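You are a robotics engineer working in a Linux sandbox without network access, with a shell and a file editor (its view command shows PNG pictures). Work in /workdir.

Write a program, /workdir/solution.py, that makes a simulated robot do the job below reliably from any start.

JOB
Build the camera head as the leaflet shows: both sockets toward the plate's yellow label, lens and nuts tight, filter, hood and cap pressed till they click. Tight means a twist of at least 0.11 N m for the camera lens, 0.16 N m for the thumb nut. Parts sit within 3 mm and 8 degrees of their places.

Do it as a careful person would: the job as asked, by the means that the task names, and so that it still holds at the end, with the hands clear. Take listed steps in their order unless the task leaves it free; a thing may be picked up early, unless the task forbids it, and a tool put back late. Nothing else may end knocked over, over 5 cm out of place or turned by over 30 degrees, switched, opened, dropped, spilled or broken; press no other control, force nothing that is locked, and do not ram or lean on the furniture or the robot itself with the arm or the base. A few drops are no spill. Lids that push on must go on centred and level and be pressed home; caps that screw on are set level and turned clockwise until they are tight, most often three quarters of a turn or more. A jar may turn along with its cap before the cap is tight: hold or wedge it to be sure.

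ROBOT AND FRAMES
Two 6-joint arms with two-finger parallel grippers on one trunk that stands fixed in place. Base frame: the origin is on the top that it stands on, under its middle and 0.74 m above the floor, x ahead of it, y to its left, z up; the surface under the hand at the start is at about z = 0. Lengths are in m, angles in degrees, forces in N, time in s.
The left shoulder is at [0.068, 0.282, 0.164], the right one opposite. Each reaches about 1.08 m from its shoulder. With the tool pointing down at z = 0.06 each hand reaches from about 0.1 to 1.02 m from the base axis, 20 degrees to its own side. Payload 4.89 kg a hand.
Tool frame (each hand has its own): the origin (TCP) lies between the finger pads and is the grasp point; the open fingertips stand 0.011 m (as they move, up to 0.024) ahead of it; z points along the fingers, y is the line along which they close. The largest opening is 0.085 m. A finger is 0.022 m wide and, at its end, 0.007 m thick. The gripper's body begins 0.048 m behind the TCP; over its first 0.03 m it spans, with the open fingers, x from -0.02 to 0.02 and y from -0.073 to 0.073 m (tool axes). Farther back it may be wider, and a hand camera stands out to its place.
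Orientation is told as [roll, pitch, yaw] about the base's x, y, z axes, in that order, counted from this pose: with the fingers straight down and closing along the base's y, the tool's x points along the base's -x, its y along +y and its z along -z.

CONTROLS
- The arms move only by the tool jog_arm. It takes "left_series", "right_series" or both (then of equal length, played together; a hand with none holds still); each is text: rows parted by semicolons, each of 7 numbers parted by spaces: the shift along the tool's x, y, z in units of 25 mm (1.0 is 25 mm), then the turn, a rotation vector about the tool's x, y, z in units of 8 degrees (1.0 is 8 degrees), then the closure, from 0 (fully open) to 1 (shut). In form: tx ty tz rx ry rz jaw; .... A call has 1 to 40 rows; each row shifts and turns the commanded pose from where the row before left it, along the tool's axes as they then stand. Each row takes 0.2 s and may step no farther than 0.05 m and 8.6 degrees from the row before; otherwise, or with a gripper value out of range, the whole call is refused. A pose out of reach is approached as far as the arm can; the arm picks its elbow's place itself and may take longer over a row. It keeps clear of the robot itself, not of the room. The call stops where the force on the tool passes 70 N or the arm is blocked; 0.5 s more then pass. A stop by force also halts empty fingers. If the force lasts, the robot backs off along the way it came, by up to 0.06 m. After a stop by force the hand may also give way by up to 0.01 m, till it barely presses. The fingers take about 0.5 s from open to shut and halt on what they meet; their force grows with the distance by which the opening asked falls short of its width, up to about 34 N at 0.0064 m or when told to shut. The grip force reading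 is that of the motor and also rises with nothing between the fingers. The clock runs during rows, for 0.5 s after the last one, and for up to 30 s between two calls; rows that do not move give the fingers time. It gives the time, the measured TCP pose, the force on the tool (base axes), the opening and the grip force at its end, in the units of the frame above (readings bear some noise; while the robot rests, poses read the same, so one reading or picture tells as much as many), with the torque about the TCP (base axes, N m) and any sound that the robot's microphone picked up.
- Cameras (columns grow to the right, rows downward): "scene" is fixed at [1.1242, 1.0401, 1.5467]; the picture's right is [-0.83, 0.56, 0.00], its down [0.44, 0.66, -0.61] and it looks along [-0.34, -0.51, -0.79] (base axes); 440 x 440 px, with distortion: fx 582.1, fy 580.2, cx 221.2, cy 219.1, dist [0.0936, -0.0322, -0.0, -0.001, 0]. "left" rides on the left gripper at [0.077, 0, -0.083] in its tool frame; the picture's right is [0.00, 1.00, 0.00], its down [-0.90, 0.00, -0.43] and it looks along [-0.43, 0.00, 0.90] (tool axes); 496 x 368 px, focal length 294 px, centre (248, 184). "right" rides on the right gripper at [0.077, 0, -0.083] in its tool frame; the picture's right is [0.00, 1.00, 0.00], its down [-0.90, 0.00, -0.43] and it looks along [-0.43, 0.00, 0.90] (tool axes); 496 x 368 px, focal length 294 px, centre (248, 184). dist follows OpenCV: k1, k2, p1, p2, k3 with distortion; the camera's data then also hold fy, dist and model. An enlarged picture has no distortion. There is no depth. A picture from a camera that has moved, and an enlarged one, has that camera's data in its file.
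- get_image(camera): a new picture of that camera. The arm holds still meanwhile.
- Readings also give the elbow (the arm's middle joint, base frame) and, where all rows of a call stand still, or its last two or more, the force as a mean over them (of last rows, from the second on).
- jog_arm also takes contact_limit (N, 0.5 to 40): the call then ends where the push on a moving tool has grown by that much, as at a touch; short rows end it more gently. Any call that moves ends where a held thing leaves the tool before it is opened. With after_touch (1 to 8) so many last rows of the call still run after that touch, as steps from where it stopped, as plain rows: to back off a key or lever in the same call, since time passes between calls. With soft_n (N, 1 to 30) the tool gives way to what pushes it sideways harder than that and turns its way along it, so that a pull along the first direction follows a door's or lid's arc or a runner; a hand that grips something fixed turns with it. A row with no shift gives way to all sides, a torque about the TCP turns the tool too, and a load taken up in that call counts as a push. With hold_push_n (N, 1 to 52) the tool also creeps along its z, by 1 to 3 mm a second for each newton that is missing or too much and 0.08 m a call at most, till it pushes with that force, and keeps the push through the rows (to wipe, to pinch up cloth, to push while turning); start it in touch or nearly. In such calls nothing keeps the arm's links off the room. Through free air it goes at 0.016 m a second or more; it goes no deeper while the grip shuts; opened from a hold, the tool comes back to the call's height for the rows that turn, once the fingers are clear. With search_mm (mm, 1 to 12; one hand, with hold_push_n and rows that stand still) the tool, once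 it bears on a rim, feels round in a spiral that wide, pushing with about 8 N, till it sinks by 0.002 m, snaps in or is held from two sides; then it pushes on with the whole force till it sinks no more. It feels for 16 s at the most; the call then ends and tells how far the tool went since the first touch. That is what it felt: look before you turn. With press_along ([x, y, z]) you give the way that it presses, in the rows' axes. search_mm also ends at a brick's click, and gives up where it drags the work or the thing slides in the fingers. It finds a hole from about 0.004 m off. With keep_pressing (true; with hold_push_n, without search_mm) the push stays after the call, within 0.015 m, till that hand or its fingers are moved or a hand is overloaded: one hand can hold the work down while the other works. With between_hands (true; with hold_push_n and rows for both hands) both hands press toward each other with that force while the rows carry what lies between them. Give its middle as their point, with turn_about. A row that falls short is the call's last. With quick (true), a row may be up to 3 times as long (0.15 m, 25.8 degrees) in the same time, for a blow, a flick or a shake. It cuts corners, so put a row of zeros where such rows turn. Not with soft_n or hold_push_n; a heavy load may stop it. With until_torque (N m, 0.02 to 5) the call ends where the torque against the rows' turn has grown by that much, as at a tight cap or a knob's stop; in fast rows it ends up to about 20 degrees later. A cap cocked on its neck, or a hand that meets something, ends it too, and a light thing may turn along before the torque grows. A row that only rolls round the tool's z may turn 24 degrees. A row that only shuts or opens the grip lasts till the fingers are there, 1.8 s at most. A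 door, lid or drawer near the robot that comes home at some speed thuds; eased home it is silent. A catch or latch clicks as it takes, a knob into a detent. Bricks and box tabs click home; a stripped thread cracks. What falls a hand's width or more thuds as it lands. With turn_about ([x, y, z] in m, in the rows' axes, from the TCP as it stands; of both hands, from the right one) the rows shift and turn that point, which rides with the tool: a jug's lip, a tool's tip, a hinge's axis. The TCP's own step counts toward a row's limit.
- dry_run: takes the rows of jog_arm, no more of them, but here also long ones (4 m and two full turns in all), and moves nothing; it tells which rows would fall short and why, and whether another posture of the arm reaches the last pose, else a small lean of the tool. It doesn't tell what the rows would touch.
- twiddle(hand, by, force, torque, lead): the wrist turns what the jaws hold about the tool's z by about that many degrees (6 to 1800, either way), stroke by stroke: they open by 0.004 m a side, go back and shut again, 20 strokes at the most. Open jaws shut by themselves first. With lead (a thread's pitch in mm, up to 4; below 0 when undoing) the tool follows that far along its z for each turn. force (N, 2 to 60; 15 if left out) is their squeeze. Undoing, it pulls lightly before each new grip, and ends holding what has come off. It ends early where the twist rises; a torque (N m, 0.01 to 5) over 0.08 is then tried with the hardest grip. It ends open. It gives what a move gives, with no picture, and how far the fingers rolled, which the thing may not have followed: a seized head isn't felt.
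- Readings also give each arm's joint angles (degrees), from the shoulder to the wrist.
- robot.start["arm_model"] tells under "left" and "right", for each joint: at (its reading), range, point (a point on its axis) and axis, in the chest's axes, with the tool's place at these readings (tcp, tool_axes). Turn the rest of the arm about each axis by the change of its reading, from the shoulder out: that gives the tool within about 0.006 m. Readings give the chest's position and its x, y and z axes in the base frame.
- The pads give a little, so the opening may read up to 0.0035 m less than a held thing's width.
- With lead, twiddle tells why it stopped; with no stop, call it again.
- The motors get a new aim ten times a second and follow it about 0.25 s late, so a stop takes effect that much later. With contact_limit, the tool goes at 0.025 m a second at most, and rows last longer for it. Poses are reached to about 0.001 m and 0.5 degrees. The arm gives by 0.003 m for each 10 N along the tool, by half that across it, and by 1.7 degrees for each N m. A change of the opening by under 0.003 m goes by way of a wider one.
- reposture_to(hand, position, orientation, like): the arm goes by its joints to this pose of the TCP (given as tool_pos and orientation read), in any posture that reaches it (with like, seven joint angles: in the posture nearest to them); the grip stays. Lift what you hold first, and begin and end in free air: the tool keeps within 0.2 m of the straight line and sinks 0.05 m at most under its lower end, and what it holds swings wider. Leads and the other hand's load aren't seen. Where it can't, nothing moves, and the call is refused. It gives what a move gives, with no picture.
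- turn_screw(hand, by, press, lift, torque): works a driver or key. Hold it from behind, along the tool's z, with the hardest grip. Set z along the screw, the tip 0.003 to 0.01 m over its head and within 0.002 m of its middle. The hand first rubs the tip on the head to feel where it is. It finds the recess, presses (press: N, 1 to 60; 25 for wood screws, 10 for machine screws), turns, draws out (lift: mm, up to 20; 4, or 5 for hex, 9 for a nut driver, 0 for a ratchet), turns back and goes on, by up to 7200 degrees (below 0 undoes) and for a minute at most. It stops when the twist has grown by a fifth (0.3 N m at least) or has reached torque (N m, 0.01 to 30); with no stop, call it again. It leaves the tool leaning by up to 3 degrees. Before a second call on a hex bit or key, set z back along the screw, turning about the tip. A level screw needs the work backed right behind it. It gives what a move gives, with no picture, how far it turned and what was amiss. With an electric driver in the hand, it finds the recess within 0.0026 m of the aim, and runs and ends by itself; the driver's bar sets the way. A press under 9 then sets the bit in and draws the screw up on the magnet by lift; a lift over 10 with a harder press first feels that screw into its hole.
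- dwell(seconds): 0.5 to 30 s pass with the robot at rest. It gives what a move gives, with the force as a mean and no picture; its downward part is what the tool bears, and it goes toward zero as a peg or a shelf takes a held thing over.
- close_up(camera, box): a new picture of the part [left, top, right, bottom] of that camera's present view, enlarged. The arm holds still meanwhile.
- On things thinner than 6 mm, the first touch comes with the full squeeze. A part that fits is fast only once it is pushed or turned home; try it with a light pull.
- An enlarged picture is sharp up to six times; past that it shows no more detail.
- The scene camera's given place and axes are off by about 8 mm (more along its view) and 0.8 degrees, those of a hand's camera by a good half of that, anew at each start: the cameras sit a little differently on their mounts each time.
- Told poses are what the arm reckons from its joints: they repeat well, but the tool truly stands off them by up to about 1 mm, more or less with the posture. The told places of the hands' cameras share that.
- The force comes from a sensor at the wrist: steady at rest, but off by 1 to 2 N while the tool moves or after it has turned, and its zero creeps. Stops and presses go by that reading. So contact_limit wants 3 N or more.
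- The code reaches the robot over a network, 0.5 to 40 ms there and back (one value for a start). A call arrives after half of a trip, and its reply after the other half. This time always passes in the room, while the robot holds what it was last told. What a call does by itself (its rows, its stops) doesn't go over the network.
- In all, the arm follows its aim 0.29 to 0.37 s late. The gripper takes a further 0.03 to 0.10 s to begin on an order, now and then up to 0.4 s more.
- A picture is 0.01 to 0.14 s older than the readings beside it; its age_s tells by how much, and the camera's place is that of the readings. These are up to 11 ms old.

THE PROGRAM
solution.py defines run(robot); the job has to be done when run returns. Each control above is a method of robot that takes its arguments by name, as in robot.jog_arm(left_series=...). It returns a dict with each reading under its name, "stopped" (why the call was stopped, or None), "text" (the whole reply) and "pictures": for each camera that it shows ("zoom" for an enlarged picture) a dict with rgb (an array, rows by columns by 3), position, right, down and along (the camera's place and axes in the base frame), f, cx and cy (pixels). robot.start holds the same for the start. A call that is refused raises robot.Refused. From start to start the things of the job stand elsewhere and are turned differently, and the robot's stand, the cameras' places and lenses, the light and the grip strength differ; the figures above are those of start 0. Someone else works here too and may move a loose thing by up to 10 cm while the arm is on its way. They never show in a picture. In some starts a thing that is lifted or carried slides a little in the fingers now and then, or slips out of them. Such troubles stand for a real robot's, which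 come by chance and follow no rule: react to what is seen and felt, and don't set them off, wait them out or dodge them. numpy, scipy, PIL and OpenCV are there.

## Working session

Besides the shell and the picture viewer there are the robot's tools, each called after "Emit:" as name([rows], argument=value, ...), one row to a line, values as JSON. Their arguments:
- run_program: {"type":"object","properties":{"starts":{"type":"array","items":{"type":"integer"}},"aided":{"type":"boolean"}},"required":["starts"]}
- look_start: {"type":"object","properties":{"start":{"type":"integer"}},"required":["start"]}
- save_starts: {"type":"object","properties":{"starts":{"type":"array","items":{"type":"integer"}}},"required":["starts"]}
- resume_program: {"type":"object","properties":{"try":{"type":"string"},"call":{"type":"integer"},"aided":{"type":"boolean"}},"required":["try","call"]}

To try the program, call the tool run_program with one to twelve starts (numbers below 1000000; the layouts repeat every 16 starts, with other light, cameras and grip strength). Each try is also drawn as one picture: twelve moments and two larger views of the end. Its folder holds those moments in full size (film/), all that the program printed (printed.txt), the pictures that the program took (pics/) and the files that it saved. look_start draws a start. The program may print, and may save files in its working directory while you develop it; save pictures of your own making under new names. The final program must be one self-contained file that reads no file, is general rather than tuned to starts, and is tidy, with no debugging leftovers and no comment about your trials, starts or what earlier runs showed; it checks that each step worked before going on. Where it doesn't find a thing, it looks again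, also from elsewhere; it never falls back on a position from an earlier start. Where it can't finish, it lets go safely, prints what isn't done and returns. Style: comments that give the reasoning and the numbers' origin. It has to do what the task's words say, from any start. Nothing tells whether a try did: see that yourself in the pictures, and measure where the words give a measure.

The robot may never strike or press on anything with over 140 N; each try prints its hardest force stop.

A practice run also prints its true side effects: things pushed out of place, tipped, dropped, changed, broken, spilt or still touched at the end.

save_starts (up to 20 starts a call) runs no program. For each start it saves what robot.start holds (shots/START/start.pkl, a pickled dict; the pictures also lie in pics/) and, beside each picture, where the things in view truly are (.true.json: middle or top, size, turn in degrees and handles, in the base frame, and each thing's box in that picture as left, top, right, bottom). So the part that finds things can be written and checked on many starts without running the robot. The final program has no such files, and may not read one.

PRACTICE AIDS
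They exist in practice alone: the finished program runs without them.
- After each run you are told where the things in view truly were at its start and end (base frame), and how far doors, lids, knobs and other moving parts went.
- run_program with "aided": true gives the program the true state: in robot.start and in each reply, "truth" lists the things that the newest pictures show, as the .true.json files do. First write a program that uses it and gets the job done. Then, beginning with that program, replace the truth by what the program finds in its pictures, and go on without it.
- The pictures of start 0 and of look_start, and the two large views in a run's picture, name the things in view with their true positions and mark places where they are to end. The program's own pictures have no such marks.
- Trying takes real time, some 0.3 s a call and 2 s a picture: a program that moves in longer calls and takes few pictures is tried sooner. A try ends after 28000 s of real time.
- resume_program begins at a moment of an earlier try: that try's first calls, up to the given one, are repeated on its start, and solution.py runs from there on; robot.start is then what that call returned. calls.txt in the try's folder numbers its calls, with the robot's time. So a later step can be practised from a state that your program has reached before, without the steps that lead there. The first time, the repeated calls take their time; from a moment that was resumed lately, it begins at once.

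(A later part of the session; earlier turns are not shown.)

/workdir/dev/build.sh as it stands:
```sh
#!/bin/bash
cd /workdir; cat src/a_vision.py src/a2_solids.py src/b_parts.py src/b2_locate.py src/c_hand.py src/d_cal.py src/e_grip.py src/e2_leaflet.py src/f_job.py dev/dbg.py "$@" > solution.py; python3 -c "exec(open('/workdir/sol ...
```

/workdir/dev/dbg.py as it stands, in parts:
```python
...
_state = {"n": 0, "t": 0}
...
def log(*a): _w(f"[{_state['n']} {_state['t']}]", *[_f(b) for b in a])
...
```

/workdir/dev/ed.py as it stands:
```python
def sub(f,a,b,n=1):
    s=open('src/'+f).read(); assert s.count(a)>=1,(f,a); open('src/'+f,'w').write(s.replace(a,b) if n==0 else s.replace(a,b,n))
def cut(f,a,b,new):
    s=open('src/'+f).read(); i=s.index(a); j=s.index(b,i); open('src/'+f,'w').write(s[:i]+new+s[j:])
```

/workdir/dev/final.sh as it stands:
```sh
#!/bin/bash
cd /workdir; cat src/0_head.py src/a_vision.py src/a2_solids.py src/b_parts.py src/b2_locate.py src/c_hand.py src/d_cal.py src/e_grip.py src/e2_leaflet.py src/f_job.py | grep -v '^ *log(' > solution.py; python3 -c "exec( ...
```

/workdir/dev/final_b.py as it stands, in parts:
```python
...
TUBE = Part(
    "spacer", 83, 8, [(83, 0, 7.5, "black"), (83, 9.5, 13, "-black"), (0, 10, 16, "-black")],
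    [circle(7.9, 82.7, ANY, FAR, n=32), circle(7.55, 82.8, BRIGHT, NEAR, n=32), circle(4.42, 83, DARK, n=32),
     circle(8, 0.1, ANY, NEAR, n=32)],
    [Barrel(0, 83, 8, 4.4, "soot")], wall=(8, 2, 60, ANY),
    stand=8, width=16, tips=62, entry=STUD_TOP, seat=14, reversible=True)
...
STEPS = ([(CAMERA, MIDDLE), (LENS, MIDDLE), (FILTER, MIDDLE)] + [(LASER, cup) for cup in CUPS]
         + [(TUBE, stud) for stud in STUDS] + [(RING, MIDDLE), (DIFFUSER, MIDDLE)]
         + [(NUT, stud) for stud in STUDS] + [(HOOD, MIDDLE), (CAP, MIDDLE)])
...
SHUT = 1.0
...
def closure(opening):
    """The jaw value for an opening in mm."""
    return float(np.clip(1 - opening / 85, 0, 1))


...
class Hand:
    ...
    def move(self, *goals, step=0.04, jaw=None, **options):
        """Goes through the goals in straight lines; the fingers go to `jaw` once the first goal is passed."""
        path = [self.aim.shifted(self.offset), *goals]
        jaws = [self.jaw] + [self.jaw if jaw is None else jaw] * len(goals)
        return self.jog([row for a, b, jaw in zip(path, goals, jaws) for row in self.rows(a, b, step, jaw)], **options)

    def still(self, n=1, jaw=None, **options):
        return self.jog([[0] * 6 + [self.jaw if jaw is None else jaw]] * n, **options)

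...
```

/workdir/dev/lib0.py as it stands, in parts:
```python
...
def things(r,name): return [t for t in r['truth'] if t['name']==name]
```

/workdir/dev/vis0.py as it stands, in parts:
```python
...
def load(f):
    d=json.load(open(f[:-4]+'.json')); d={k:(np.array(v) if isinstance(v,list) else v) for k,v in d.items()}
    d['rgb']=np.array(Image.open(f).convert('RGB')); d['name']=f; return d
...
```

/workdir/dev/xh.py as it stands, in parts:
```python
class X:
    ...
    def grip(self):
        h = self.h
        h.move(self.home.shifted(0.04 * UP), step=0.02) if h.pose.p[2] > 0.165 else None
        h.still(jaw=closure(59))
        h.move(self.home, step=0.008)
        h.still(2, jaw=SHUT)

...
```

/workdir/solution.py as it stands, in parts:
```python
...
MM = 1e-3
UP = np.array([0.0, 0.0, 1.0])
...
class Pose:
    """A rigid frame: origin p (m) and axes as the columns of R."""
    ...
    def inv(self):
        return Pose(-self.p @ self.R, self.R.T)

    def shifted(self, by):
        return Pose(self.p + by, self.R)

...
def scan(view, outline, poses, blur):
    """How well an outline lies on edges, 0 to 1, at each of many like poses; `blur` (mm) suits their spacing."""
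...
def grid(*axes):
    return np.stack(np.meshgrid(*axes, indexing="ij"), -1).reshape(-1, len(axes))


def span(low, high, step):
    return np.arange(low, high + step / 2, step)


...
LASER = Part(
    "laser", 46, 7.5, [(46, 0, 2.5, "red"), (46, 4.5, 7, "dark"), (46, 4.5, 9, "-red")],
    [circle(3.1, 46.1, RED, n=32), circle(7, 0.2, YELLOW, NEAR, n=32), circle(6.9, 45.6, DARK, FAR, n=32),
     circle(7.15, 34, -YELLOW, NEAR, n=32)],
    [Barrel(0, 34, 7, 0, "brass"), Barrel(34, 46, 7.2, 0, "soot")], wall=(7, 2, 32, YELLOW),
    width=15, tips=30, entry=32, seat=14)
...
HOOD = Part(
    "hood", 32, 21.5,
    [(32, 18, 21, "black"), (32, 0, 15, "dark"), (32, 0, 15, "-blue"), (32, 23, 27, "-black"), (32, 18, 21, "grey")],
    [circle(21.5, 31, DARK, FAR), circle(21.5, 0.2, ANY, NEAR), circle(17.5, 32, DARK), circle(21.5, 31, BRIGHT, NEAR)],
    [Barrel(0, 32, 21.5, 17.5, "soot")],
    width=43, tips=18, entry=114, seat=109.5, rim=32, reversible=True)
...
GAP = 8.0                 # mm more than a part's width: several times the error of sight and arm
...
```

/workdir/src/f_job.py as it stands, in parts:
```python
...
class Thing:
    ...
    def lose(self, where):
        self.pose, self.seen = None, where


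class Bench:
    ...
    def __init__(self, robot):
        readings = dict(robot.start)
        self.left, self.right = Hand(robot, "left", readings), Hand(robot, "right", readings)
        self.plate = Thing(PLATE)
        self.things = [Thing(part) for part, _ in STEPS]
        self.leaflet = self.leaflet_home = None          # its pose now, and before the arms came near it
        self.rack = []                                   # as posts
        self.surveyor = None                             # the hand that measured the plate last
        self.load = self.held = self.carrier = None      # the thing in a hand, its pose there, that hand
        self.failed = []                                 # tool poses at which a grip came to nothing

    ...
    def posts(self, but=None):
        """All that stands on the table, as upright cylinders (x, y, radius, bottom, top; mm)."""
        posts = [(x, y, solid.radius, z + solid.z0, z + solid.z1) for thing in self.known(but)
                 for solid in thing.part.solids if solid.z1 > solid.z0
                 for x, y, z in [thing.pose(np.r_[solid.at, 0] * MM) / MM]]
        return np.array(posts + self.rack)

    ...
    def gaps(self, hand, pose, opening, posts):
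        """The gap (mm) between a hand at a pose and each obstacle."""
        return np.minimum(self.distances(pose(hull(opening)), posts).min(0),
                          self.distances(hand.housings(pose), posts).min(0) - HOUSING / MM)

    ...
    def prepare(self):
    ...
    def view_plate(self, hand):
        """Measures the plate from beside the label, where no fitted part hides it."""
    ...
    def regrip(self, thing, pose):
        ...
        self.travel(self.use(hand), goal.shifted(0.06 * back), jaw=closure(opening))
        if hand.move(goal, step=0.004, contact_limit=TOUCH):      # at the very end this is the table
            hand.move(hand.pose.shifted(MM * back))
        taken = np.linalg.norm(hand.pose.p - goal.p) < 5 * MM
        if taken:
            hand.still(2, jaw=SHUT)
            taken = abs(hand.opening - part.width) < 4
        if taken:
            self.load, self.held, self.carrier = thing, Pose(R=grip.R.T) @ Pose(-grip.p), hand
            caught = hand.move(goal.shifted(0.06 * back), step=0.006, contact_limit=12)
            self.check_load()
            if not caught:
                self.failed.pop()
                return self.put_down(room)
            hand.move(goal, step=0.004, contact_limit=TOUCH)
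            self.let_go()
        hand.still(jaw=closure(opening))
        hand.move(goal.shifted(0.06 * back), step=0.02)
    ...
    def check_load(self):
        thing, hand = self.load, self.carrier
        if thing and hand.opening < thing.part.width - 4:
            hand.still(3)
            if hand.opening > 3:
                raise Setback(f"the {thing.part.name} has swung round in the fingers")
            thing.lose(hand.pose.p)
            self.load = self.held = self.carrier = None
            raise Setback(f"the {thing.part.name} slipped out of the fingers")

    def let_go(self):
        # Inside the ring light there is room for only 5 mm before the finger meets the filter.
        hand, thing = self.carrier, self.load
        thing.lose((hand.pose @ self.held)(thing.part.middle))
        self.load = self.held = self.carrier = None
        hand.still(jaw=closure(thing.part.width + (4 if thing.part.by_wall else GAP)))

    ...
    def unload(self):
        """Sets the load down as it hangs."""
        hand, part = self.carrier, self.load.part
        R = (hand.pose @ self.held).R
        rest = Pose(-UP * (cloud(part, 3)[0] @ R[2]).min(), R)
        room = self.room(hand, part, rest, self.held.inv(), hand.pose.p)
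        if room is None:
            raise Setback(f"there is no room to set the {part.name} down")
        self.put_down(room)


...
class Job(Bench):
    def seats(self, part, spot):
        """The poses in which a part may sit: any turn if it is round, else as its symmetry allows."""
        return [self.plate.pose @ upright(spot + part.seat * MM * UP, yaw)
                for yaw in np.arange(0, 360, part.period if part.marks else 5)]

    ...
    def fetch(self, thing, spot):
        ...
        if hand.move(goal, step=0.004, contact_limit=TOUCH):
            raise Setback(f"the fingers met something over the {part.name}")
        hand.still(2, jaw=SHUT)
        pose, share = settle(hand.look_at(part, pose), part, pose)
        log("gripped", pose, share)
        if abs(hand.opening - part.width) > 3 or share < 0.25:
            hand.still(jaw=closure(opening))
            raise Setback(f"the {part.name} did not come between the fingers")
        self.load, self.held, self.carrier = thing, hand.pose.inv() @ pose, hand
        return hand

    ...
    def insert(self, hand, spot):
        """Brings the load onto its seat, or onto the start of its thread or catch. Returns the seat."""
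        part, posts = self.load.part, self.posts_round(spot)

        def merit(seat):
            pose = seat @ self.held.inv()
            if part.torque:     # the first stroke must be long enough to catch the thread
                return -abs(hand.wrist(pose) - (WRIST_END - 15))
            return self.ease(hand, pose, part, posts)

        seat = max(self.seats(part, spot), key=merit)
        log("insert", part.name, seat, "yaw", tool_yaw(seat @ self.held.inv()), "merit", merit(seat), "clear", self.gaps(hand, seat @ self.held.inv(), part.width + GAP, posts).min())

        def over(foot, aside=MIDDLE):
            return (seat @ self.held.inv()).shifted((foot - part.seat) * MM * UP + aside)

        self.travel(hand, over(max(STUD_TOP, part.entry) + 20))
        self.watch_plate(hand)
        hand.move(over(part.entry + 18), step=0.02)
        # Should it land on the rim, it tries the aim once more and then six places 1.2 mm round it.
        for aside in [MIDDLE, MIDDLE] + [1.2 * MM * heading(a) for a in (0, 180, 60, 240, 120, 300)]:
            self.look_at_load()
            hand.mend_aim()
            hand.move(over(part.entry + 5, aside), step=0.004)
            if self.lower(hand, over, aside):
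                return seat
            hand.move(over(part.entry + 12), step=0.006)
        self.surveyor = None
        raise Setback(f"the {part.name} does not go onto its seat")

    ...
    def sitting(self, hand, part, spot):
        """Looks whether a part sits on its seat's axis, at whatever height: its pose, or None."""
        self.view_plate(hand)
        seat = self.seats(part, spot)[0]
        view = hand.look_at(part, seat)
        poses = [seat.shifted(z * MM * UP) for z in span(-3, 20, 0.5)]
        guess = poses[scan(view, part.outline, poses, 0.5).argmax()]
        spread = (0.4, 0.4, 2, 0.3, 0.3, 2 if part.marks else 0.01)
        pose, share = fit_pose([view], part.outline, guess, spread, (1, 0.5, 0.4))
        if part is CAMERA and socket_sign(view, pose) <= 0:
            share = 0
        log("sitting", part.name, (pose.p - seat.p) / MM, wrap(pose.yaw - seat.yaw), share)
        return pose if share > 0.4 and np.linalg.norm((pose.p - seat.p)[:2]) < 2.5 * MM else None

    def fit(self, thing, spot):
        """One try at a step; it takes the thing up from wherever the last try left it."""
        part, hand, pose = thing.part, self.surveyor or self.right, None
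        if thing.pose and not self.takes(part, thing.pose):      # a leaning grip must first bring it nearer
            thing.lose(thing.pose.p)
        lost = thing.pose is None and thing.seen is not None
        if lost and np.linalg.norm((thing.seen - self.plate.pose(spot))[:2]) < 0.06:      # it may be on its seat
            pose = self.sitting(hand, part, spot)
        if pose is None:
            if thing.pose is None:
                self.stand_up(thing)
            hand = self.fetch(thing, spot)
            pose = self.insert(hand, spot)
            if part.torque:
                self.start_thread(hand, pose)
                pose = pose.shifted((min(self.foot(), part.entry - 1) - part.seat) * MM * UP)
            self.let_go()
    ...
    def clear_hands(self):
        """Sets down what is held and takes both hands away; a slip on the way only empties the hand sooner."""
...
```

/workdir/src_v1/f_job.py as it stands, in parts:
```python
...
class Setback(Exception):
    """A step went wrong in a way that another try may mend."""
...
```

View /workdir/dev/m.png

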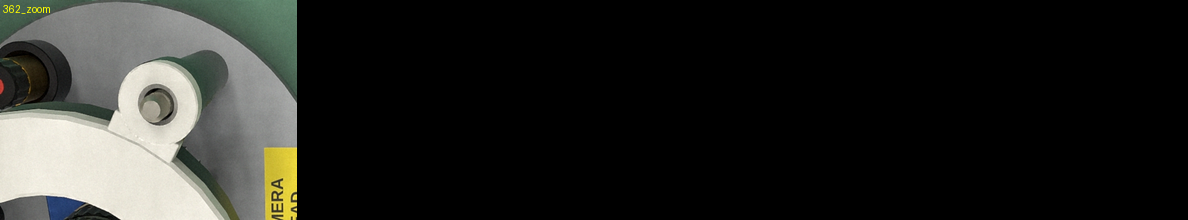

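```bash
cd /workdir && python3 - <<'EOF'
import sys; sys.path.insert(0,'dev')
from ed import *
sub('f_job.py','''        poses = [seat.shifted(z * MM * UP) for z in span(-3, 20, 0.5)]
        guess = poses[scan(view, part.outline, poses, 0.5).argmax()]
''','''        guess = seat
        for shifts in (grid([0], [0], span(-3, 20, 0.5)), grid(*[span(-1.5, 1.5, 0.5)] * 2, [0])):      # height, play
            poses = [guess.shifted(shift * MM) for shift in shifts]
            guess = poses[scan(view, part.outline, poses, 0.5).argmax()]
''')
sub('f_job.py','''        return pose if share > 0.4 and np''','''        needed = 0.4 if part in (LASER, HOOD) else 0.55       # cup and ring light hide much of these two
        return pose if share > needed and np''')
sub('f_job.py','''            if hand.opening > 3:
                raise Setback(f"the {thing.part.name} has swung round in the fingers")
            thing.lose(hand.pose.p)
            self.load = self.held = self.carrier = None
''','''            # Close to other things the fingers may have shut on one of them, such as the stud under a spacer.
            if hand.opening > 3 and self.gaps(hand, hand.pose, hand.opening, self.posts()).min() > 3:
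                raise Setback(f"the {thing.part.name} has swung round in the fingers")
            self.let_go()
''')
sub('f_job.py','''        lost = thing.pose is None and thing.seen is not None
        if lost and np.linalg.norm((thing.seen - self.plate.pose(spot))[:2]) < 0.06:      # it may be on its seat
            pose = self.sitting(hand, part, spot)
''','''        if thing.pose is None and thing.seen is not None:      # the plate may have shifted, or the thing be on its seat
            self.view_plate(hand)
            if np.linalg.norm((thing.seen - self.plate.pose(spot))[:2]) < 0.06:
                pose = self.sitting(hand, part, spot)
''')
sub('f_job.py','''        seat = max(self.seats(part, spot), key=merit)
''','''        seat = max(self.seats(part, spot), key=merit)
        if part.marks and self.gaps(hand, seat @ self.held.inv(), part.width + GAP, posts).min() < 1:
            raise Setback(f"the {part.name} must be taken anew, as in this grip the hand would meet a stud")
''')
EOF
grep -n "def check_load" -A22 src/f_job.py; dev/final.sh; awk 'length>120{print FNR": "$0}' solution.py
```

```text
391:    def check_load(self):
392-        thing, hand = self.load, self.carrier
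393-        if thing and hand.opening < thing.part.width - 4:
394-            hand.still(3)
395-            # Close to other things the fingers may have shut on one of them, such as the stud under a spacer.
396-            if hand.opening > 3 and self.gaps(hand, hand.pose, hand.opening, self.posts()).min() > 3:
397-                raise Setback(f"the {thing.part.name} has swung round in the fingers")
398-            self.let_go()
399-            raise Setback(f"the {thing.part.name} slipped out of the fingers")
400-
401-    def let_go(self):
402-        # Inside the ring light there is room for only 5 mm before the finger meets the filter.
403-        hand, thing = self.carrier, self.load
404-        thing.lose((hand.pose @ self.held)(thing.part.middle))
405-        self.load = self.held = self.carrier = None
406-        hand.still(jaw=closure(thing.part.width + (4 if thing.part.by_wall else GAP)))
407-
408-    def rise(self, hand):
409-        hand.move(hand.pose.shifted(max(0.02, TRAVEL - hand.pose.p[2]) * UP), step=0.02)
410-
411-    def room(self, hand, part, rest, grip, near):
412-        """A tool pose that sets a part down as `rest` on bare mat, far from other things and the edge; or None."""
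413-        posts, view = self.posts(), hand.overview
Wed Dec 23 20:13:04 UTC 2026
```

```bash
cd /workdir && cat > dev/x22.py <<'EOF'

_lower = Job.lower
def lower(self, hand, over, aside):
    if self.load.part is TUBE and _state.setdefault("drops", 0) < 2:
        _state["drops"] += 1
        hand.move(over(45), step=0.003, contact_limit=7)
        hand.still(4, jaw=closure(24)); hand.still(3, jaw=SHUT)
        print("opening", hand.opening)
        if _state["drops"] == 2:
            raise Setback("forced carry")
        self.check_load()
    return _lower(self, hand, over, aside)
Job.lower = lower

def run(robot):
    job = Job(robot)
    job.prepare()
    for number in (5, 6, 7, 8):
        for _ in range(3):
            try:
                job.fit(job.things[number], STEPS[number][1])
                break
            except Setback as s:
                print(number, "setback", s); log("SETBACK", s)
                job.clear_hands()
    print([t.fitted for t in job.things])
    job.clear_hands()
EOF
dev/build.sh dev/x22.py
```

```text
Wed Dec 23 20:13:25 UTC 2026
```

Emit:
run_program(starts=[619,611])

```text
start 619: the program ran to its end; ended at 683 s after 415 calls; force stops 0; side effects: none; picture: runs/048_start619/film.png
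truly, at the start (base frame, m): head plate middle [0.481, 0.109, 0.065], turned 65.0 degrees; inspection camera middle [0.478, -0.081, 0.024], turned 109.0 degrees; line laser middle [0.586, 0.244, 0.023], turned 97.0 degrees; line laser middle [0.652, 0.245, 0.023], turned 93.0 degrees; spacer tube middle [0.4, -0.225, 0.05], turned 90.0 degrees; spacer tube middle [0.4, -0.17, 0.05], turned 90.0 degrees; spacer tube middle [0.4, -0.115, 0.05], turned 90.0 degrees; ring light middle [0.416, 0.309, 0.009], turned 95.0 degrees; diffuser ring middle [0.483, 0.48, 0.005], turned 93.0 degrees; camera lens middle [0.508, -0.151, 0.023], turned 86.0 degrees; lens filter middle [0.488, -0.213, 0.008], turned 124.0 degrees; lens hood middle [0.637, -0.231, 0.016], turned 84.0 degrees; lens cap middle [0.594, -0.143, 0.006], turned 73.0 degrees; thumb nut middle [0.554, 0.292, 0.007], turned 109.0 degrees; thumb nut middle [0.615, 0.294, 0.007], turned 109.0 degrees; thumb nut middle [0.648, 0.416, 0.007], turned 107.0 degrees
truly, at the end (base frame, m): head plate middle [0.516, -0.055, 0.095], turned -44.0 degrees; inspection camera middle [0.464, -0.087, 0.024], turned 108.0 degrees; line laser middle [0.586, 0.244, 0.023], turned 97.0 degrees; line laser middle [0.652, 0.245, 0.023], turned 93.0 degrees; spacer tube middle [0.549, -0.015, 0.057], turned -42.0 degrees; spacer tube middle [0.533, -0.116, 0.094], turned 11.0 degrees; spacer tube middle [0.578, -0.024, 0.042], turned 115.0 degrees; ring light middle [0.416, 0.309, 0.009], turned 95.0 degrees; diffuser ring middle [0.483, 0.48, 0.005], turned 93.0 degrees; camera lens middle [0.471, -0.163, 0.018], turned 130.0 degrees; lens filter middle [0.489, -0.219, 0.008], turned 122.0 degrees; lens hood middle [0.637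, -0.231, 0.016], turned 84.0 degrees; lens cap middle [0.594, -0.143, 0.006], turned 73.0 degrees; thumb nut middle [0.554, 0.292, 0.007], turned 109.0 degrees; thumb nut middle [0.615, 0.294, 0.007], turned 109.0 degrees; thumb nut middle [0.648, 0.416, 0.007], turned 107.0 degrees
opening 5.8999999999999995
5 setback the spacer slipped out of the fingers
opening 5.8999999999999995
6 setback forced carry
6 setback the plate is nowhere to be seen
6 setback the plate is nowhere to be seen
7 setback the plate is not where it was
7 setback the plate is nowhere to be seen
7 setback the plate is nowhere to be seen
8 setback the plate is nowhere to be seen
8 setback the plate is nowhere to be seen
8 setback the plate is nowhere to be seen
[False, False, False, False, False, True, False, False, False, False, False, False, False, False, False]

start 611: the program ran to its end; ended at 647 s after 241 calls; force stops 0; side effects: none; picture: runs/048_start611/film.png
truly, at the start (base frame, m): head plate middle [0.49, 0.109, 0.065], turned 114.0 degrees; inspection camera middle [0.465, -0.054, 0.024], turned 98.0 degrees; line laser middle [0.634, 0.258, 0.023], turned 88.0 degrees; line laser middle [0.652, 0.218, 0.023], turned 54.0 degrees; spacer tube middle [0.4, -0.225, 0.05], turned 90.0 degrees; spacer tube middle [0.4, -0.17, 0.05], turned 90.0 degrees; spacer tube middle [0.4, -0.115, 0.05], turned 90.0 degrees; ring light middle [0.471, 0.307, 0.009], turned 80.0 degrees; diffuser ring middle [0.473, 0.509, 0.005], turned 87.0 degrees; camera lens middle [0.508, -0.14, 0.023], turned 74.0 degrees; lens filter middle [0.527, -0.268, 0.008], turned 106.0 degrees; lens hood middle [0.597, -0.205, 0.016], turned 117.0 degrees; lens cap middle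 [0.557, -0.058, 0.006], turned 68.0 degrees; thumb nut middle [0.656, 0.362, 0.007], turned 104.0 degrees; thumb nut middle [0.594, 0.373, 0.007], turned 76.0 degrees; thumb nut middle [0.603, 0.514, 0.007], turned 68.0 degrees
truly, at the end (base frame, m): head plate middle [0.38, -0.42, 0.065], turned -95.0 degrees; inspection camera middle [0.465, -0.054, 0.024], turned 98.0 degrees; line laser middle [0.634, 0.258, 0.023], turned 88.0 degrees; line laser middle [0.652, 0.218, 0.023], turned 54.0 degrees; spacer tube middle [0.354, -0.364, 0.056], turned 65.0 degrees; spacer tube middle [0.442, -0.426, 0.056], turned -94.0 degrees; spacer tube middle [0.344, -0.472, 0.056], turned -111.0 degrees; ring light middle [0.38, 0.65, 0.009], turned 2.0 degrees; diffuser ring middle [0.473, 0.509, 0.005], turned 87.0 degrees; camera lens middle [0.508, -0.14, 0.023], turned 74.0 degrees; lens filter middle [0.527, -0.268, 0.008], turned 106.0 degrees; lens hood middle [0.597, -0.205, 0.016], turned 117.0 degrees; lens cap middle [0.557, -0.058, 0.006], turned 68.0 degrees; thumb nut middle [0.656, 0.362, 0.007], turned 104.0 degrees; thumb nut middle [0.594, 0.373, 0.007], turned 76.0 degrees; thumb nut middle [0.603, 0.514, 0.007], turned 68.0 degrees
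opening 5.8999999999999995
5 setback the spacer slipped out of the fingers
opening 5.8999999999999995
6 setback forced carry
While clearing the hands, the spacer has swung round in the fingers.
While clearing the hands, the spacer has swung round in the fingers.
While clearing the hands, the spacer has swung round in the fingers.
6 setback the fingers cannot get at the spacer
6 setback the fingers cannot get at the spacer
8 setback the left arm was stopped: stopped in row 34 (left hand): the arm was blocked (upper arm on something outside); the commanded pose is now the measured one
8 setback the left arm was stopped: stopped in row 40 (left hand): the arm was blocked (upper arm on something outside); the commanded pose is now the measured one
8 setback the left arm was stopped: stopped in row 4 (left hand): the arm was blocked (upper arm on something outside); the commanded pose is now the measured one
[False, False, False, False, False, True, False, True, False, False, False, False, False, False, False]
```

```bash
cd /workdir && python3 - <<'EOF'
import sys; sys.path.insert(0,'dev')
from ed import *
sub('f_job.py','''        self.failed = []       ''','''        self.least_opening = 0                           # mm; under it the load has left its grip
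        self.failed = []       ''')
sub('f_job.py','''            self.load, self.held, self.carrier = thing, Pose(R=grip.R.T) @ Pose(-grip.p), hand
''','''            self.take(hand, thing, grip.inv())
''')
sub('f_job.py','''        self.load, self.held, self.carrier = thing, hand.pose.inv() @ pose, hand
''','''        self.take(hand, thing, hand.pose.inv() @ pose)
''')
sub('f_job.py','''    def check_load(self):
        thing, hand = self.load, self.carrier
        if thing and hand.opening < thing.part.width - 4:
''','''    def take(self, hand, thing, held):
        self.load, self.held, self.carrier = thing, held, hand
        self.least_opening = thing.part.width - 4       # the pads give by up to 3.5 mm

    def check_load(self):
        thing, hand = self.load, self.carrier
        if thing and hand.opening < self.least_opening:
''')
sub('f_job.py','''                raise Setback(f"the {thing.part.name} has swung''','''                self.least_opening = 3
                raise Setback(f"the {thing.part.name} has swung''')
sub('f_job.py','''        """Sets the load down as it hangs."""
''','''        """Sets the load down as it hangs."""
        self.check_load()
''')
EOF
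dev/final.sh; awk 'length>120{print FNR": "$0}' solution.py; cp solution.py dev/final_c.py; sed -n '/def clear_hands/,$p' solution.py
```

```text
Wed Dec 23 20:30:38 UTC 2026
    def clear_hands(self):
        """Sets down what is held and takes both hands away; a slip on the way only empties the hand sooner."""
        for _ in range(3):
            try:
                if self.load:
                    self.unload()
                for hand in sorted((self.left, self.right), key=lambda hand: hand.pose.p[2]):
                    self.park(hand)
                return
            except Setback as setback:
                print(f"While clearing the hands, {setback}.")

    def build(self):
        self.prepare()
        for number, (thing, (_, spot)) in enumerate(zip(self.things, STEPS), 1):
            for _ in range(TRIES):
                try:
                    self.fit(thing, spot)
                    break
                except Setback as setback:
                    print(f"Step {number}: {setback}.")
                    self.clear_hands()
            else:
                raise Setback(f"step {number} failed {TRIES} times")


def run(robot):
    job = Job(robot)
    try:
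        job.build()
        print("The camera head is built.")
    except Setback as setback:
        print(f"Gave up: {setback}. Not fitted: {', '.join(t.part.name for t in job.things if not t.fitted)}.")
    job.clear_hands()
```

Emit:
run_program(starts=[622,623,624,625,626,627,628,629,630,635])

```text
start 622: the program ran to its end; ended at 1233 s after 423 calls; force stops 0; side effects: none; picture: runs/049_start622/film.png
truly, at the start (base frame, m): head plate middle [0.512, 0.097, 0.065], turned 81.0 degrees; inspection camera middle [0.484, -0.042, 0.024], turned 99.0 degrees; line laser middle [0.57, 0.227, 0.023], turned 114.0 degrees; line laser middle [0.516, 0.238, 0.023], turned 60.0 degrees; spacer tube middle [0.4, -0.225, 0.05], turned 90.0 degrees; spacer tube middle [0.4, -0.17, 0.05], turned 90.0 degrees; spacer tube middle [0.4, -0.115, 0.05], turned 90.0 degrees; ring light middle [0.413, 0.318, 0.009], turned 91.0 degrees; diffuser ring middle [0.41, 0.508, 0.005], turned 108.0 degrees; camera lens middle [0.493, -0.128, 0.023], turned 101.0 degrees; lens filter middle [0.477, -0.227, 0.008], turned 91.0 degrees; lens hood middle [0.632, -0.233, 0.016], turned 115.0 degrees; lens cap middle [0.604, -0.127, 0.006], turned 71.0 degrees; thumb nut middle [0.539, 0.4, 0.007], turned 60.0 degrees; thumb nut middle [0.65, 0.322, 0.007], turned 93.0 degrees; thumb nut middle [0.587, 0.35, 0.007], turned 91.0 degrees
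truly, at the end (base frame, m): head plate middle [0.512, 0.098, 0.065], turned 72.0 degrees; inspection camera middle [0.519, 0.096, 0.038], turned 72.0 degrees; line laser middle [0.465, 0.057, 0.037], turned -115.0 degrees; line laser middle [0.5, 0.16, 0.037], turned 71.0 degrees; spacer tube middle [0.453, 0.118, 0.055], turned 162.0 degrees; spacer tube middle [0.524, 0.036, 0.055], turned 107.0 degrees; spacer tube middle [0.559, 0.14, 0.055], turned 101.0 degrees; ring light middle [0.513, 0.098, 0.106], turned 71.0 degrees; diffuser ring middle [0.503, 0.101, 0.119], turned 71.0 degrees; camera lens middle [0.512, 0.098, 0.081], turned 120.0 degrees; lens filter middle [0.512, 0.098, 0.106], turned 123.0 degrees; lens hood middle [0.512, 0.098, 0.126], turned 147.0 degrees; lens cap middle [0.513, 0.098, 0.141], turned 122.0 degrees; thumb nut middle [0.525, 0.036, 0.131], turned -20.0 degrees; thumb nut middle [0.452, 0.118, 0.131], turned 29.0 degrees; thumb nut middle [0.559, 0.14, 0.131], turned 17.0 degrees
Step 2: the lens did not come between the fingers.
Step 10: the diffuser slipped out of the fingers.
The camera head is built.

start 623: the program ran to its end; ended at 1039 s after 359 calls; force stops 0; side effects: none; picture: runs/049_start623/film.png
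truly, at the start (base frame, m): head plate middle [0.465, 0.111, 0.065], turned 96.0 degrees; inspection camera middle [0.416, -0.033, 0.024], turned 95.0 degrees; line laser middle [0.651, 0.117, 0.023], turned 91.0 degrees; line laser middle [0.611, 0.289, 0.023], turned 83.0 degrees; spacer tube middle [0.4, -0.225, 0.05], turned 90.0 degrees; spacer tube middle [0.4, -0.17, 0.05], turned 90.0 degrees; spacer tube middle [0.4, -0.115, 0.05], turned 90.0 degrees; ring light middle [0.452, 0.301, 0.009], turned 83.0 degrees; diffuser ring middle [0.4, 0.491, 0.005], turned 71.0 degrees; camera lens middle [0.528, -0.052, 0.023], turned 95.0 degrees; lens filter middle [0.526, -0.27, 0.008], turned 97.0 degrees; lens hood middle [0.533, -0.19, 0.016], turned 93.0 degrees; lens cap middle [0.635, -0.123, 0.006], turned 74.0 degrees; thumb nut middle [0.655, 0.345, 0.007], turned 90.0 degrees; thumb nut middle [0.53, 0.447, 0.007], turned 97.0 degrees; thumb nut middle [0.579, 0.454, 0.007], turned 111.0 degrees
truly, at the end (base frame, m): head plate middle [0.463, 0.113, 0.065], turned 86.0 degrees; inspection camera middle [0.47, 0.112, 0.038], turned 87.0 degrees; line laser middle [0.435, 0.169, 0.037], turned 117.0 degrees; line laser middle [0.428, 0.06, 0.037], turned -149.0 degrees; spacer tube middle [0.4, 0.117, 0.055], turned 166.0 degrees; spacer tube middle [0.491, 0.056, 0.055], turned 106.0 degrees; spacer tube middle [0.498, 0.165, 0.055], turned 106.0 degrees; ring light middle [0.463, 0.112, 0.106], turned 86.0 degrees; diffuser ring middle [0.453, 0.113, 0.119], turned 86.0 degrees; camera lens middle [0.463, 0.112, 0.081], turned -151.0 degrees; lens filter middle [0.463, 0.112, 0.106], turned 137.0 degrees; lens hood middle [0.463, 0.112, 0.126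], turned 119.0 degrees; lens cap middle [0.463, 0.112, 0.141], turned 69.0 degrees; thumb nut middle [0.498, 0.165, 0.131], turned 24.0 degrees; thumb nut middle [0.491, 0.056, 0.131], turned -5.0 degrees; thumb nut middle [0.4, 0.117, 0.131], turned -8.0 degrees
The camera head is built.

start 624: the program ran to its end; ended at 2130 s after 698 calls; force stops 0; side effects: none; picture: runs/049_start624/film.png
truly, at the start (base frame, m): head plate middle [0.511, 0.132, 0.065], turned 91.0 degrees; inspection camera middle [0.42, -0.025, 0.024], turned 128.0 degrees; line laser middle [0.624, 0.244, 0.023], turned 63.0 degrees; line laser middle [0.562, 0.301, 0.023], turned 67.0 degrees; spacer tube middle [0.4, -0.225, 0.05], turned 90.0 degrees; spacer tube middle [0.4, -0.17, 0.05], turned 90.0 degrees; spacer tube middle [0.4, -0.115, 0.05], turned 90.0 degrees; ring light middle [0.42, 0.299, 0.009], turned 94.0 degrees; diffuser ring middle [0.388, 0.503, 0.005], turned 79.0 degrees; camera lens middle [0.512, -0.047, 0.023], turned 58.0 degrees; lens filter middle [0.483, -0.242, 0.008], turned 69.0 degrees; lens hood middle [0.551, -0.174, 0.016], turned 107.0 degrees; lens cap middle [0.635, -0.024, 0.006], turned 68.0 degrees; thumb nut middle [0.642, 0.349, 0.007], turned 65.0 degrees; thumb nut middle [0.504, 0.46, 0.007], turned 110.0 degrees; thumb nut middle [0.578, 0.416, 0.007], turned 79.0 degrees
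truly, at the end (base frame, m): head plate middle [0.511, 0.131, 0.065], turned 89.0 degrees; inspection camera middle [0.518, 0.131, 0.038], turned 89.0 degrees; line laser middle [0.624, 0.244, 0.023], turned 63.0 degrees; line laser middle [0.554, 0.297, 0.023], turned 127.0 degrees; spacer tube middle [0.4, -0.225, 0.05], turned 90.0 degrees; spacer tube middle [0.4, -0.17, 0.05], turned 90.0 degrees; spacer tube middle [0.4, -0.115, 0.05], turned 90.0 degrees; ring light middle [0.42, 0.299, 0.009], turned 94.0 degrees; diffuser ring middle [0.388, 0.503, 0.005], turned 79.0 degrees; camera lens middle [0.511, 0.131, 0.081], turned -179.0 degrees; lens filter middle [0.511, 0.131, 0.106], turned 102.0 degrees; lens hood middle [0.551, -0.174, 0.016], turned 107.0 degrees; lens cap middle [0.635, -0.024, 0.006], turned 68.0 degrees; thumb nut middle [0.642, 0.349, 0.007], turned 65.0 degrees; thumb nut middle [0.504, 0.46, 0.007], turned 110.0 degrees; thumb nut middle [0.578, 0.416, 0.007], turned 79.0 degrees
Step 4: the plate is not where it was.
Step 4: the plate is not where it was.
Step 4: the plate is not where it was.
Step 4: the plate is not where it was.
Step 4: the plate is not where it was.
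Step 4: the plate is not where it was.
Gave up: step 4 failed 6 times. Not fitted: laser, laser, spacer, spacer, spacer, ring light, diffuser, nut, nut, nut, hood, cap.

start 625: the program ran to its end; ended at 1092 s after 388 calls; force stops 0; side effects: none; picture: runs/049_start625/film.png
truly, at the start (base frame, m): head plate middle [0.504, 0.11, 0.065], turned 92.0 degrees; inspection camera middle [0.594, -0.012, 0.024], turned 90.0 degrees; line laser middle [0.635, 0.127, 0.023], turned 55.0 degrees; line laser middle [0.584, 0.285, 0.023], turned 95.0 degrees; spacer tube middle [0.4, -0.225, 0.05], turned 90.0 degrees; spacer tube middle [0.4, -0.17, 0.05], turned 90.0 degrees; spacer tube middle [0.4, -0.115, 0.05], turned 90.0 degrees; ring light middle [0.423, 0.318, 0.009], turned 92.0 degrees; diffuser ring middle [0.447, 0.487, 0.005], turned 86.0 degrees; camera lens middle [0.522, -0.061, 0.023], turned 65.0 degrees; lens filter middle [0.536, -0.218, 0.008], turned 81.0 degrees; lens hood middle [0.66, -0.086, 0.016], turned 87.0 degrees; lens cap middle [0.54, -0.132, 0.006], turned 91.0 degrees; thumb nut middle [0.539, 0.234, 0.007], turned 69.0 degrees; thumb nut middle [0.621, 0.326, 0.007], turned 60.0 degrees; thumb nut middle [0.62, 0.4, 0.007], turned 91.0 degrees
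truly, at the end (base frame, m): head plate middle [0.504, 0.11, 0.065], turned 84.0 degrees; inspection camera middle [0.512, 0.109, 0.038], turned 84.0 degrees; line laser middle [0.478, 0.168, 0.037], turned 80.0 degrees; line laser middle [0.468, 0.059, 0.037], turned -131.0 degrees; spacer tube middle [0.441, 0.117, 0.055], turned 165.0 degrees; spacer tube middle [0.53, 0.052, 0.055], turned 104.0 degrees; spacer tube middle [0.541, 0.161, 0.055], turned 103.0 degrees; ring light middle [0.505, 0.11, 0.106], turned 84.0 degrees; diffuser ring middle [0.495, 0.111, 0.119], turned 84.0 degrees; camera lens middle [0.505, 0.11, 0.081], turned -176.0 degrees; lens filter middle [0.505, 0.11, 0.106], turned 110.0 degrees; lens hood middle [0.505, 0.11, 0.126], turned 106.0 degrees; lens cap middle [0.504, 0.11, 0.141], turned 135.0 degrees; thumb nut middle [0.53, 0.053, 0.131], turned 48.0 degrees; thumb nut middle [0.541, 0.161, 0.131], turned -16.0 degrees; thumb nut middle [0.442, 0.116, 0.131], turned 6.0 degrees
The camera head is built.

start 626: the program ran to its end; ended at 1082 s after 362 calls; force stops 0; side effects: none; picture: runs/049_start626/film.png
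truly, at the start (base frame, m): head plate middle [0.45, 0.118, 0.065], turned 81.0 degrees; inspection camera middle [0.624, -0.006, 0.024], turned 105.0 degrees; line laser middle [0.592, 0.223, 0.023], turned 103.0 degrees; line laser middle [0.605, 0.182, 0.023], turned 95.0 degrees; spacer tube middle [0.4, -0.225, 0.05], turned 90.0 degrees; spacer tube middle [0.4, -0.17, 0.05], turned 90.0 degrees; spacer tube middle [0.4, -0.115, 0.05], turned 90.0 degrees; ring light middle [0.439, 0.318, 0.009], turned 92.0 degrees; diffuser ring middle [0.364, 0.49, 0.005], turned 114.0 degrees; camera lens middle [0.503, -0.07, 0.023], turned 121.0 degrees; lens filter middle [0.479, -0.276, 0.008], turned 102.0 degrees; lens hood middle [0.577, -0.185, 0.016], turned 77.0 degrees; lens cap middle [0.577, -0.084, 0.006], turned 89.0 degrees; thumb nut middle [0.657, 0.366, 0.007], turned 100.0 degrees; thumb nut middle [0.548, 0.39, 0.007], turned 110.0 degrees; thumb nut middle [0.534, 0.521, 0.007], turned 80.0 degrees
truly, at the end (base frame, m): head plate middle [0.447, 0.12, 0.065], turned 76.0 degrees; inspection camera middle [0.455, 0.118, 0.038], turned 76.0 degrees; line laser middle [0.43, 0.18, 0.037], turned 120.0 degrees; line laser middle [0.404, 0.074, 0.037], turned 51.0 degrees; spacer tube middle [0.387, 0.135, 0.055], turned 166.0 degrees; spacer tube middle [0.465, 0.059, 0.055], turned 111.0 degrees; spacer tube middle [0.491, 0.165, 0.055], turned 106.0 degrees; ring light middle [0.448, 0.119, 0.106], turned 76.0 degrees; diffuser ring middle [0.451, 0.11, 0.119], turned -164.0 degrees; camera lens middle [0.448, 0.12, 0.081], turned -107.0 degrees; lens filter middle [0.448, 0.12, 0.106], turned 141.0 degrees; lens hood middle [0.448, 0.12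, 0.126], turned 107.0 degrees; lens cap middle [0.448, 0.12, 0.141], turned 75.0 degrees; thumb nut middle [0.465, 0.059, 0.131], turned 19.0 degrees; thumb nut middle [0.491, 0.165, 0.131], turned 50.0 degrees; thumb nut middle [0.386, 0.135, 0.131], turned -44.0 degrees
The camera head is built.

start 627: the program ran to its end; ended at 1110 s after 391 calls; force stops 0; side effects: none; picture: runs/049_start627/film.png
truly, at the start (base frame, m): head plate middle [0.49, 0.11, 0.065], turned 114.0 degrees; inspection camera middle [0.465, -0.054, 0.024], turned 98.0 degrees; line laser middle [0.634, 0.258, 0.023], turned 88.0 degrees; line laser middle [0.651, 0.218, 0.023], turned 54.0 degrees; spacer tube middle [0.4, -0.225, 0.05], turned 90.0 degrees; spacer tube middle [0.4, -0.17, 0.05], turned 90.0 degrees; spacer tube middle [0.4, -0.115, 0.05], turned 90.0 degrees; ring light middle [0.471, 0.307, 0.009], turned 80.0 degrees; diffuser ring middle [0.473, 0.509, 0.005], turned 87.0 degrees; camera lens middle [0.508, -0.14, 0.023], turned 74.0 degrees; lens filter middle [0.527, -0.268, 0.008], turned 106.0 degrees; lens hood middle [0.597, -0.205, 0.016], turned 117.0 degrees; lens cap middle [0.557, -0.058, 0.006], turned 68.0 degrees; thumb nut middle [0.655, 0.362, 0.007], turned 104.0 degrees; thumb nut middle [0.594, 0.374, 0.007], turned 76.0 degrees; thumb nut middle [0.603, 0.514, 0.007], turned 68.0 degrees
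truly, at the end (base frame, m): head plate middle [0.49, 0.11, 0.065], turned 106.0 degrees; inspection camera middle [0.496, 0.112, 0.038], turned 107.0 degrees; line laser middle [0.475, 0.049, 0.037], turned -135.0 degrees; line laser middle [0.444, 0.154, 0.037], turned 70.0 degrees; spacer tube middle [0.429, 0.093, 0.055], turned 168.0 degrees; spacer tube middle [0.535, 0.066, 0.055], turned 106.0 degrees; spacer tube middle [0.505, 0.171, 0.055], turned 106.0 degrees; ring light middle [0.49, 0.111, 0.106], turned 106.0 degrees; diffuser ring middle [0.492, 0.119, 0.119], turned -14.0 degrees; camera lens middle [0.49, 0.11, 0.081], turned -180.0 degrees; lens filter middle [0.49, 0.11, 0.106], turned 141.0 degrees; lens hood middle [0.49, 0.11, 0.126], turned 148.0 degrees; lens cap middle [0.49, 0.11, 0.141], turned 114.0 degrees; thumb nut middle [0.535, 0.066, 0.131], turned 5.0 degrees; thumb nut middle [0.429, 0.093, 0.131], turned -36.0 degrees; thumb nut middle [0.505, 0.171, 0.131], turned -41.0 degrees
Step 10: the diffuser slipped out of the fingers.
The camera head is built.

start 628: the program ran to its end; ended at 1440 s after 502 calls; force stops 0; side effects: none; picture: runs/049_start628/film.png
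truly, at the start (base frame, m): head plate middle [0.463, 0.116, 0.065], turned 105.0 degrees; inspection camera middle [0.484, -0.034, 0.024], turned 97.0 degrees; line laser middle [0.615, 0.219, 0.023], turned 84.0 degrees; line laser middle [0.63, 0.279, 0.023], turned 121.0 degrees; spacer tube middle [0.4, -0.225, 0.05], turned 90.0 degrees; spacer tube middle [0.4, -0.17, 0.05], turned 90.0 degrees; spacer tube middle [0.4, -0.115, 0.05], turned 90.0 degrees; ring light middle [0.445, 0.317, 0.009], turned 91.0 degrees; diffuser ring middle [0.452, 0.5, 0.005], turned 126.0 degrees; camera lens middle [0.462, -0.148, 0.023], turned 88.0 degrees; lens filter middle [0.523, -0.228, 0.008], turned 106.0 degrees; lens hood middle [0.632, -0.186, 0.016], turned 92.0 degrees; lens cap middle [0.585, -0.075, 0.006], turned 94.0 degrees; thumb nut middle [0.552, 0.356, 0.007], turned 96.0 degrees; thumb nut middle [0.644, 0.409, 0.007], turned 105.0 degrees; thumb nut middle [0.621, 0.353, 0.007], turned 91.0 degrees
truly, at the end (base frame, m): head plate middle [0.461, 0.115, 0.065], turned 105.0 degrees; inspection camera middle [0.467, 0.118, 0.038], turned 105.0 degrees; line laser middle [0.416, 0.16, 0.037], turned 60.0 degrees; line laser middle [0.445, 0.055, 0.037], turned 79.0 degrees; spacer tube middle [0.506, 0.072, 0.055], turned 118.0 degrees; spacer tube middle [0.4, 0.099, 0.055], turned 166.0 degrees; spacer tube middle [0.477, 0.177, 0.055], turned 110.0 degrees; ring light middle [0.461, 0.116, 0.106], turned 105.0 degrees; diffuser ring middle [0.451, 0.113, 0.119], turned 105.0 degrees; camera lens middle [0.461, 0.116, 0.081], turned -86.0 degrees; lens filter middle [0.461, 0.116, 0.106], turned 141.0 degrees; lens hood middle [0.461, 0.116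, 0.126], turned 123.0 degrees; lens cap middle [0.46, 0.116, 0.141], turned 141.0 degrees; thumb nut middle [0.506, 0.071, 0.131], turned 3.0 degrees; thumb nut middle [0.4, 0.099, 0.131], turned 176.0 degrees; thumb nut middle [0.477, 0.176, 0.131], turned -15.0 degrees
Step 4: the laser slipped out of the fingers.
Step 12: the nut did not come between the fingers.
Step 12: the nut slipped out of the fingers.
Step 12: the fingers cannot get at the nut.
The camera head is built.

start 629: the program ran to its end; ended at 1095 s after 379 calls; force stops 0; side effects: none; picture: runs/049_start629/film.png
truly, at the start (base frame, m): head plate middle [0.49, 0.08, 0.065], turned 103.0 degrees; inspection camera middle [0.498, -0.097, 0.024], turned 101.0 degrees; line laser middle [0.618, 0.172, 0.023], turned 84.0 degrees; line laser middle [0.619, 0.209, 0.023], turned 123.0 degrees; spacer tube middle [0.4, -0.225, 0.05], turned 90.0 degrees; spacer tube middle [0.4, -0.17, 0.05], turned 90.0 degrees; spacer tube middle [0.4, -0.115, 0.05], turned 90.0 degrees; ring light middle [0.422, 0.266, 0.009], turned 95.0 degrees; diffuser ring middle [0.356, 0.488, 0.005], turned 56.0 degrees; camera lens middle [0.49, -0.161, 0.023], turned 83.0 degrees; lens filter middle [0.495, -0.233, 0.008], turned 57.0 degrees; lens hood middle [0.63, -0.187, 0.016], turned 93.0 degrees; lens cap middle [0.633, -0.034, 0.006], turned 80.0 degrees; thumb nut middle [0.598, 0.316, 0.007], turned 59.0 degrees; thumb nut middle [0.523, 0.463, 0.007], turned 100.0 degrees; thumb nut middle [0.648, 0.396, 0.007], turned 77.0 degrees
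truly, at the end (base frame, m): head plate middle [0.489, 0.081, 0.065], turned 99.0 degrees; inspection camera middle [0.496, 0.082, 0.038], turned 99.0 degrees; line laser middle [0.467, 0.022, 0.037], turned -137.0 degrees; line laser middle [0.45, 0.129, 0.037], turned 142.0 degrees; spacer tube middle [0.427, 0.071, 0.055], turned 168.0 degrees; spacer tube middle [0.529, 0.031, 0.055], turned 104.0 degrees; spacer tube middle [0.512, 0.139, 0.055], turned 104.0 degrees; ring light middle [0.49, 0.08, 0.106], turned 99.0 degrees; diffuser ring middle [0.493, 0.089, 0.119], turned -21.0 degrees; camera lens middle [0.489, 0.08, 0.081], turned -171.0 degrees; lens filter middle [0.489, 0.08, 0.106], turned 90.0 degrees; lens hood middle [0.489, 0.08, 0.126], turned 122.0 degrees; lens cap middle [0.49, 0.08, 0.141], turned 118.0 degrees; thumb nut middle [0.427, 0.071, 0.131], turned -28.0 degrees; thumb nut middle [0.529, 0.031, 0.131], turned -13.0 degrees; thumb nut middle [0.512, 0.139, 0.131], turned -6.0 degrees
Step 12: the nut is not on its seat.
The camera head is built.

start 630: the program ran to its end; ended at 1372 s after 482 calls; force stops 0; side effects: none; picture: runs/049_start630/film.png
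truly, at the start (base frame, m): head plate middle [0.53, 0.095, 0.065], turned 72.0 degrees; inspection camera middle [0.463, -0.064, 0.024], turned 130.0 degrees; line laser middle [0.582, 0.233, 0.023], turned 87.0 degrees; line laser middle [0.496, 0.375, 0.023], turned 123.0 degrees; spacer tube middle [0.4, -0.225, 0.05], turned 90.0 degrees; spacer tube middle [0.4, -0.17, 0.05], turned 90.0 degrees; spacer tube middle [0.4, -0.115, 0.05], turned 90.0 degrees; ring light middle [0.417, 0.279, 0.009], turned 92.0 degrees; diffuser ring middle [0.482, 0.504, 0.005], turned 92.0 degrees; camera lens middle [0.525, -0.184, 0.023], turned 76.0 degrees; lens filter middle [0.563, -0.277, 0.008], turned 54.0 degrees; lens hood middle [0.643, -0.219, 0.016], turned 72.0 degrees; lens cap middle [0.593, -0.087, 0.006], turned 98.0 degrees; thumb nut middle [0.645, 0.332, 0.007], turned 83.0 degrees; thumb nut middle [0.6, 0.425, 0.007], turned 117.0 degrees; thumb nut middle [0.547, 0.335, 0.007], turned 106.0 degrees
truly, at the end (base frame, m): head plate middle [0.528, 0.095, 0.065], turned 71.0 degrees; inspection camera middle [0.535, 0.093, 0.038], turned 72.0 degrees; line laser middle [0.516, 0.157, 0.037], turned 98.0 degrees; line laser middle [0.48, 0.054, 0.037], turned 63.0 degrees; spacer tube middle [0.468, 0.117, 0.055], turned 161.0 degrees; spacer tube middle [0.54, 0.034, 0.055], turned 105.0 degrees; spacer tube middle [0.576, 0.136, 0.055], turned 101.0 degrees; ring light middle [0.528, 0.095, 0.106], turned 71.0 degrees; diffuser ring middle [0.519, 0.099, 0.119], turned 71.0 degrees; camera lens middle [0.528, 0.096, 0.081], turned -137.0 degrees; lens filter middle [0.528, 0.096, 0.106], turned 69.0 degrees; lens hood middle [0.528, 0.096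, 0.126], turned 103.0 degrees; lens cap middle [0.528, 0.095, 0.141], turned 139.0 degrees; thumb nut middle [0.576, 0.137, 0.131], turned 35.0 degrees; thumb nut middle [0.469, 0.116, 0.131], turned -136.0 degrees; thumb nut middle [0.54, 0.034, 0.131], turned 40.0 degrees
Step 3: the filter did not come between the fingers.
The camera head is built.

start 635: the program ran to its end; ended at 1110 s after 394 calls; force stops 0; side effects: none; picture: runs/049_start635/film.png
truly, at the start (base frame, m): head plate middle [0.481, 0.109, 0.065], turned 65.0 degrees; inspection camera middle [0.478, -0.081, 0.024], turned 109.0 degrees; line laser middle [0.586, 0.244, 0.023], turned 97.0 degrees; line laser middle [0.652, 0.245, 0.023], turned 93.0 degrees; spacer tube middle [0.4, -0.225, 0.05], turned 90.0 degrees; spacer tube middle [0.4, -0.17, 0.05], turned 90.0 degrees; spacer tube middle [0.4, -0.115, 0.05], turned 90.0 degrees; ring light middle [0.416, 0.309, 0.009], turned 95.0 degrees; diffuser ring middle [0.483, 0.48, 0.005], turned 93.0 degrees; camera lens middle [0.508, -0.151, 0.023], turned 86.0 degrees; lens filter middle [0.488, -0.213, 0.008], turned 124.0 degrees; lens hood middle [0.637, -0.231, 0.016], turned 84.0 degrees; lens cap middle [0.594, -0.143, 0.006], turned 73.0 degrees; thumb nut middle [0.554, 0.292, 0.007], turned 109.0 degrees; thumb nut middle [0.615, 0.294, 0.007], turned 109.0 degrees; thumb nut middle [0.648, 0.416, 0.007], turned 107.0 degrees
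truly, at the end (base frame, m): head plate middle [0.481, 0.109, 0.065], turned 61.0 degrees; inspection camera middle [0.487, 0.106, 0.038], turned 61.0 degrees; line laser middle [0.48, 0.172, 0.037], turned 107.0 degrees; line laser middle [0.426, 0.077, 0.037], turned 44.0 degrees; spacer tube middle [0.426, 0.14, 0.055], turned 160.0 degrees; spacer tube middle [0.535, 0.141, 0.055], turned 109.0 degrees; spacer tube middle [0.481, 0.047, 0.055], turned 101.0 degrees; ring light middle [0.481, 0.109, 0.106], turned 60.0 degrees; diffuser ring middle [0.472, 0.115, 0.119], turned 60.0 degrees; camera lens middle [0.481, 0.109, 0.081], turned -110.0 degrees; lens filter middle [0.481, 0.109, 0.106], turned 153.0 degrees; lens hood middle [0.481, 0.109, 0.126], turned 119.0 degrees; lens cap middle [0.481, 0.11, 0.141], turned 123.0 degrees; thumb nut middle [0.481, 0.046, 0.131], turned 60.0 degrees; thumb nut middle [0.535, 0.141, 0.131], turned 69.0 degrees; thumb nut middle [0.426, 0.14, 0.131], turned 48.0 degrees
Step 10: the diffuser did not come between the fingers.
The camera head is built.
```

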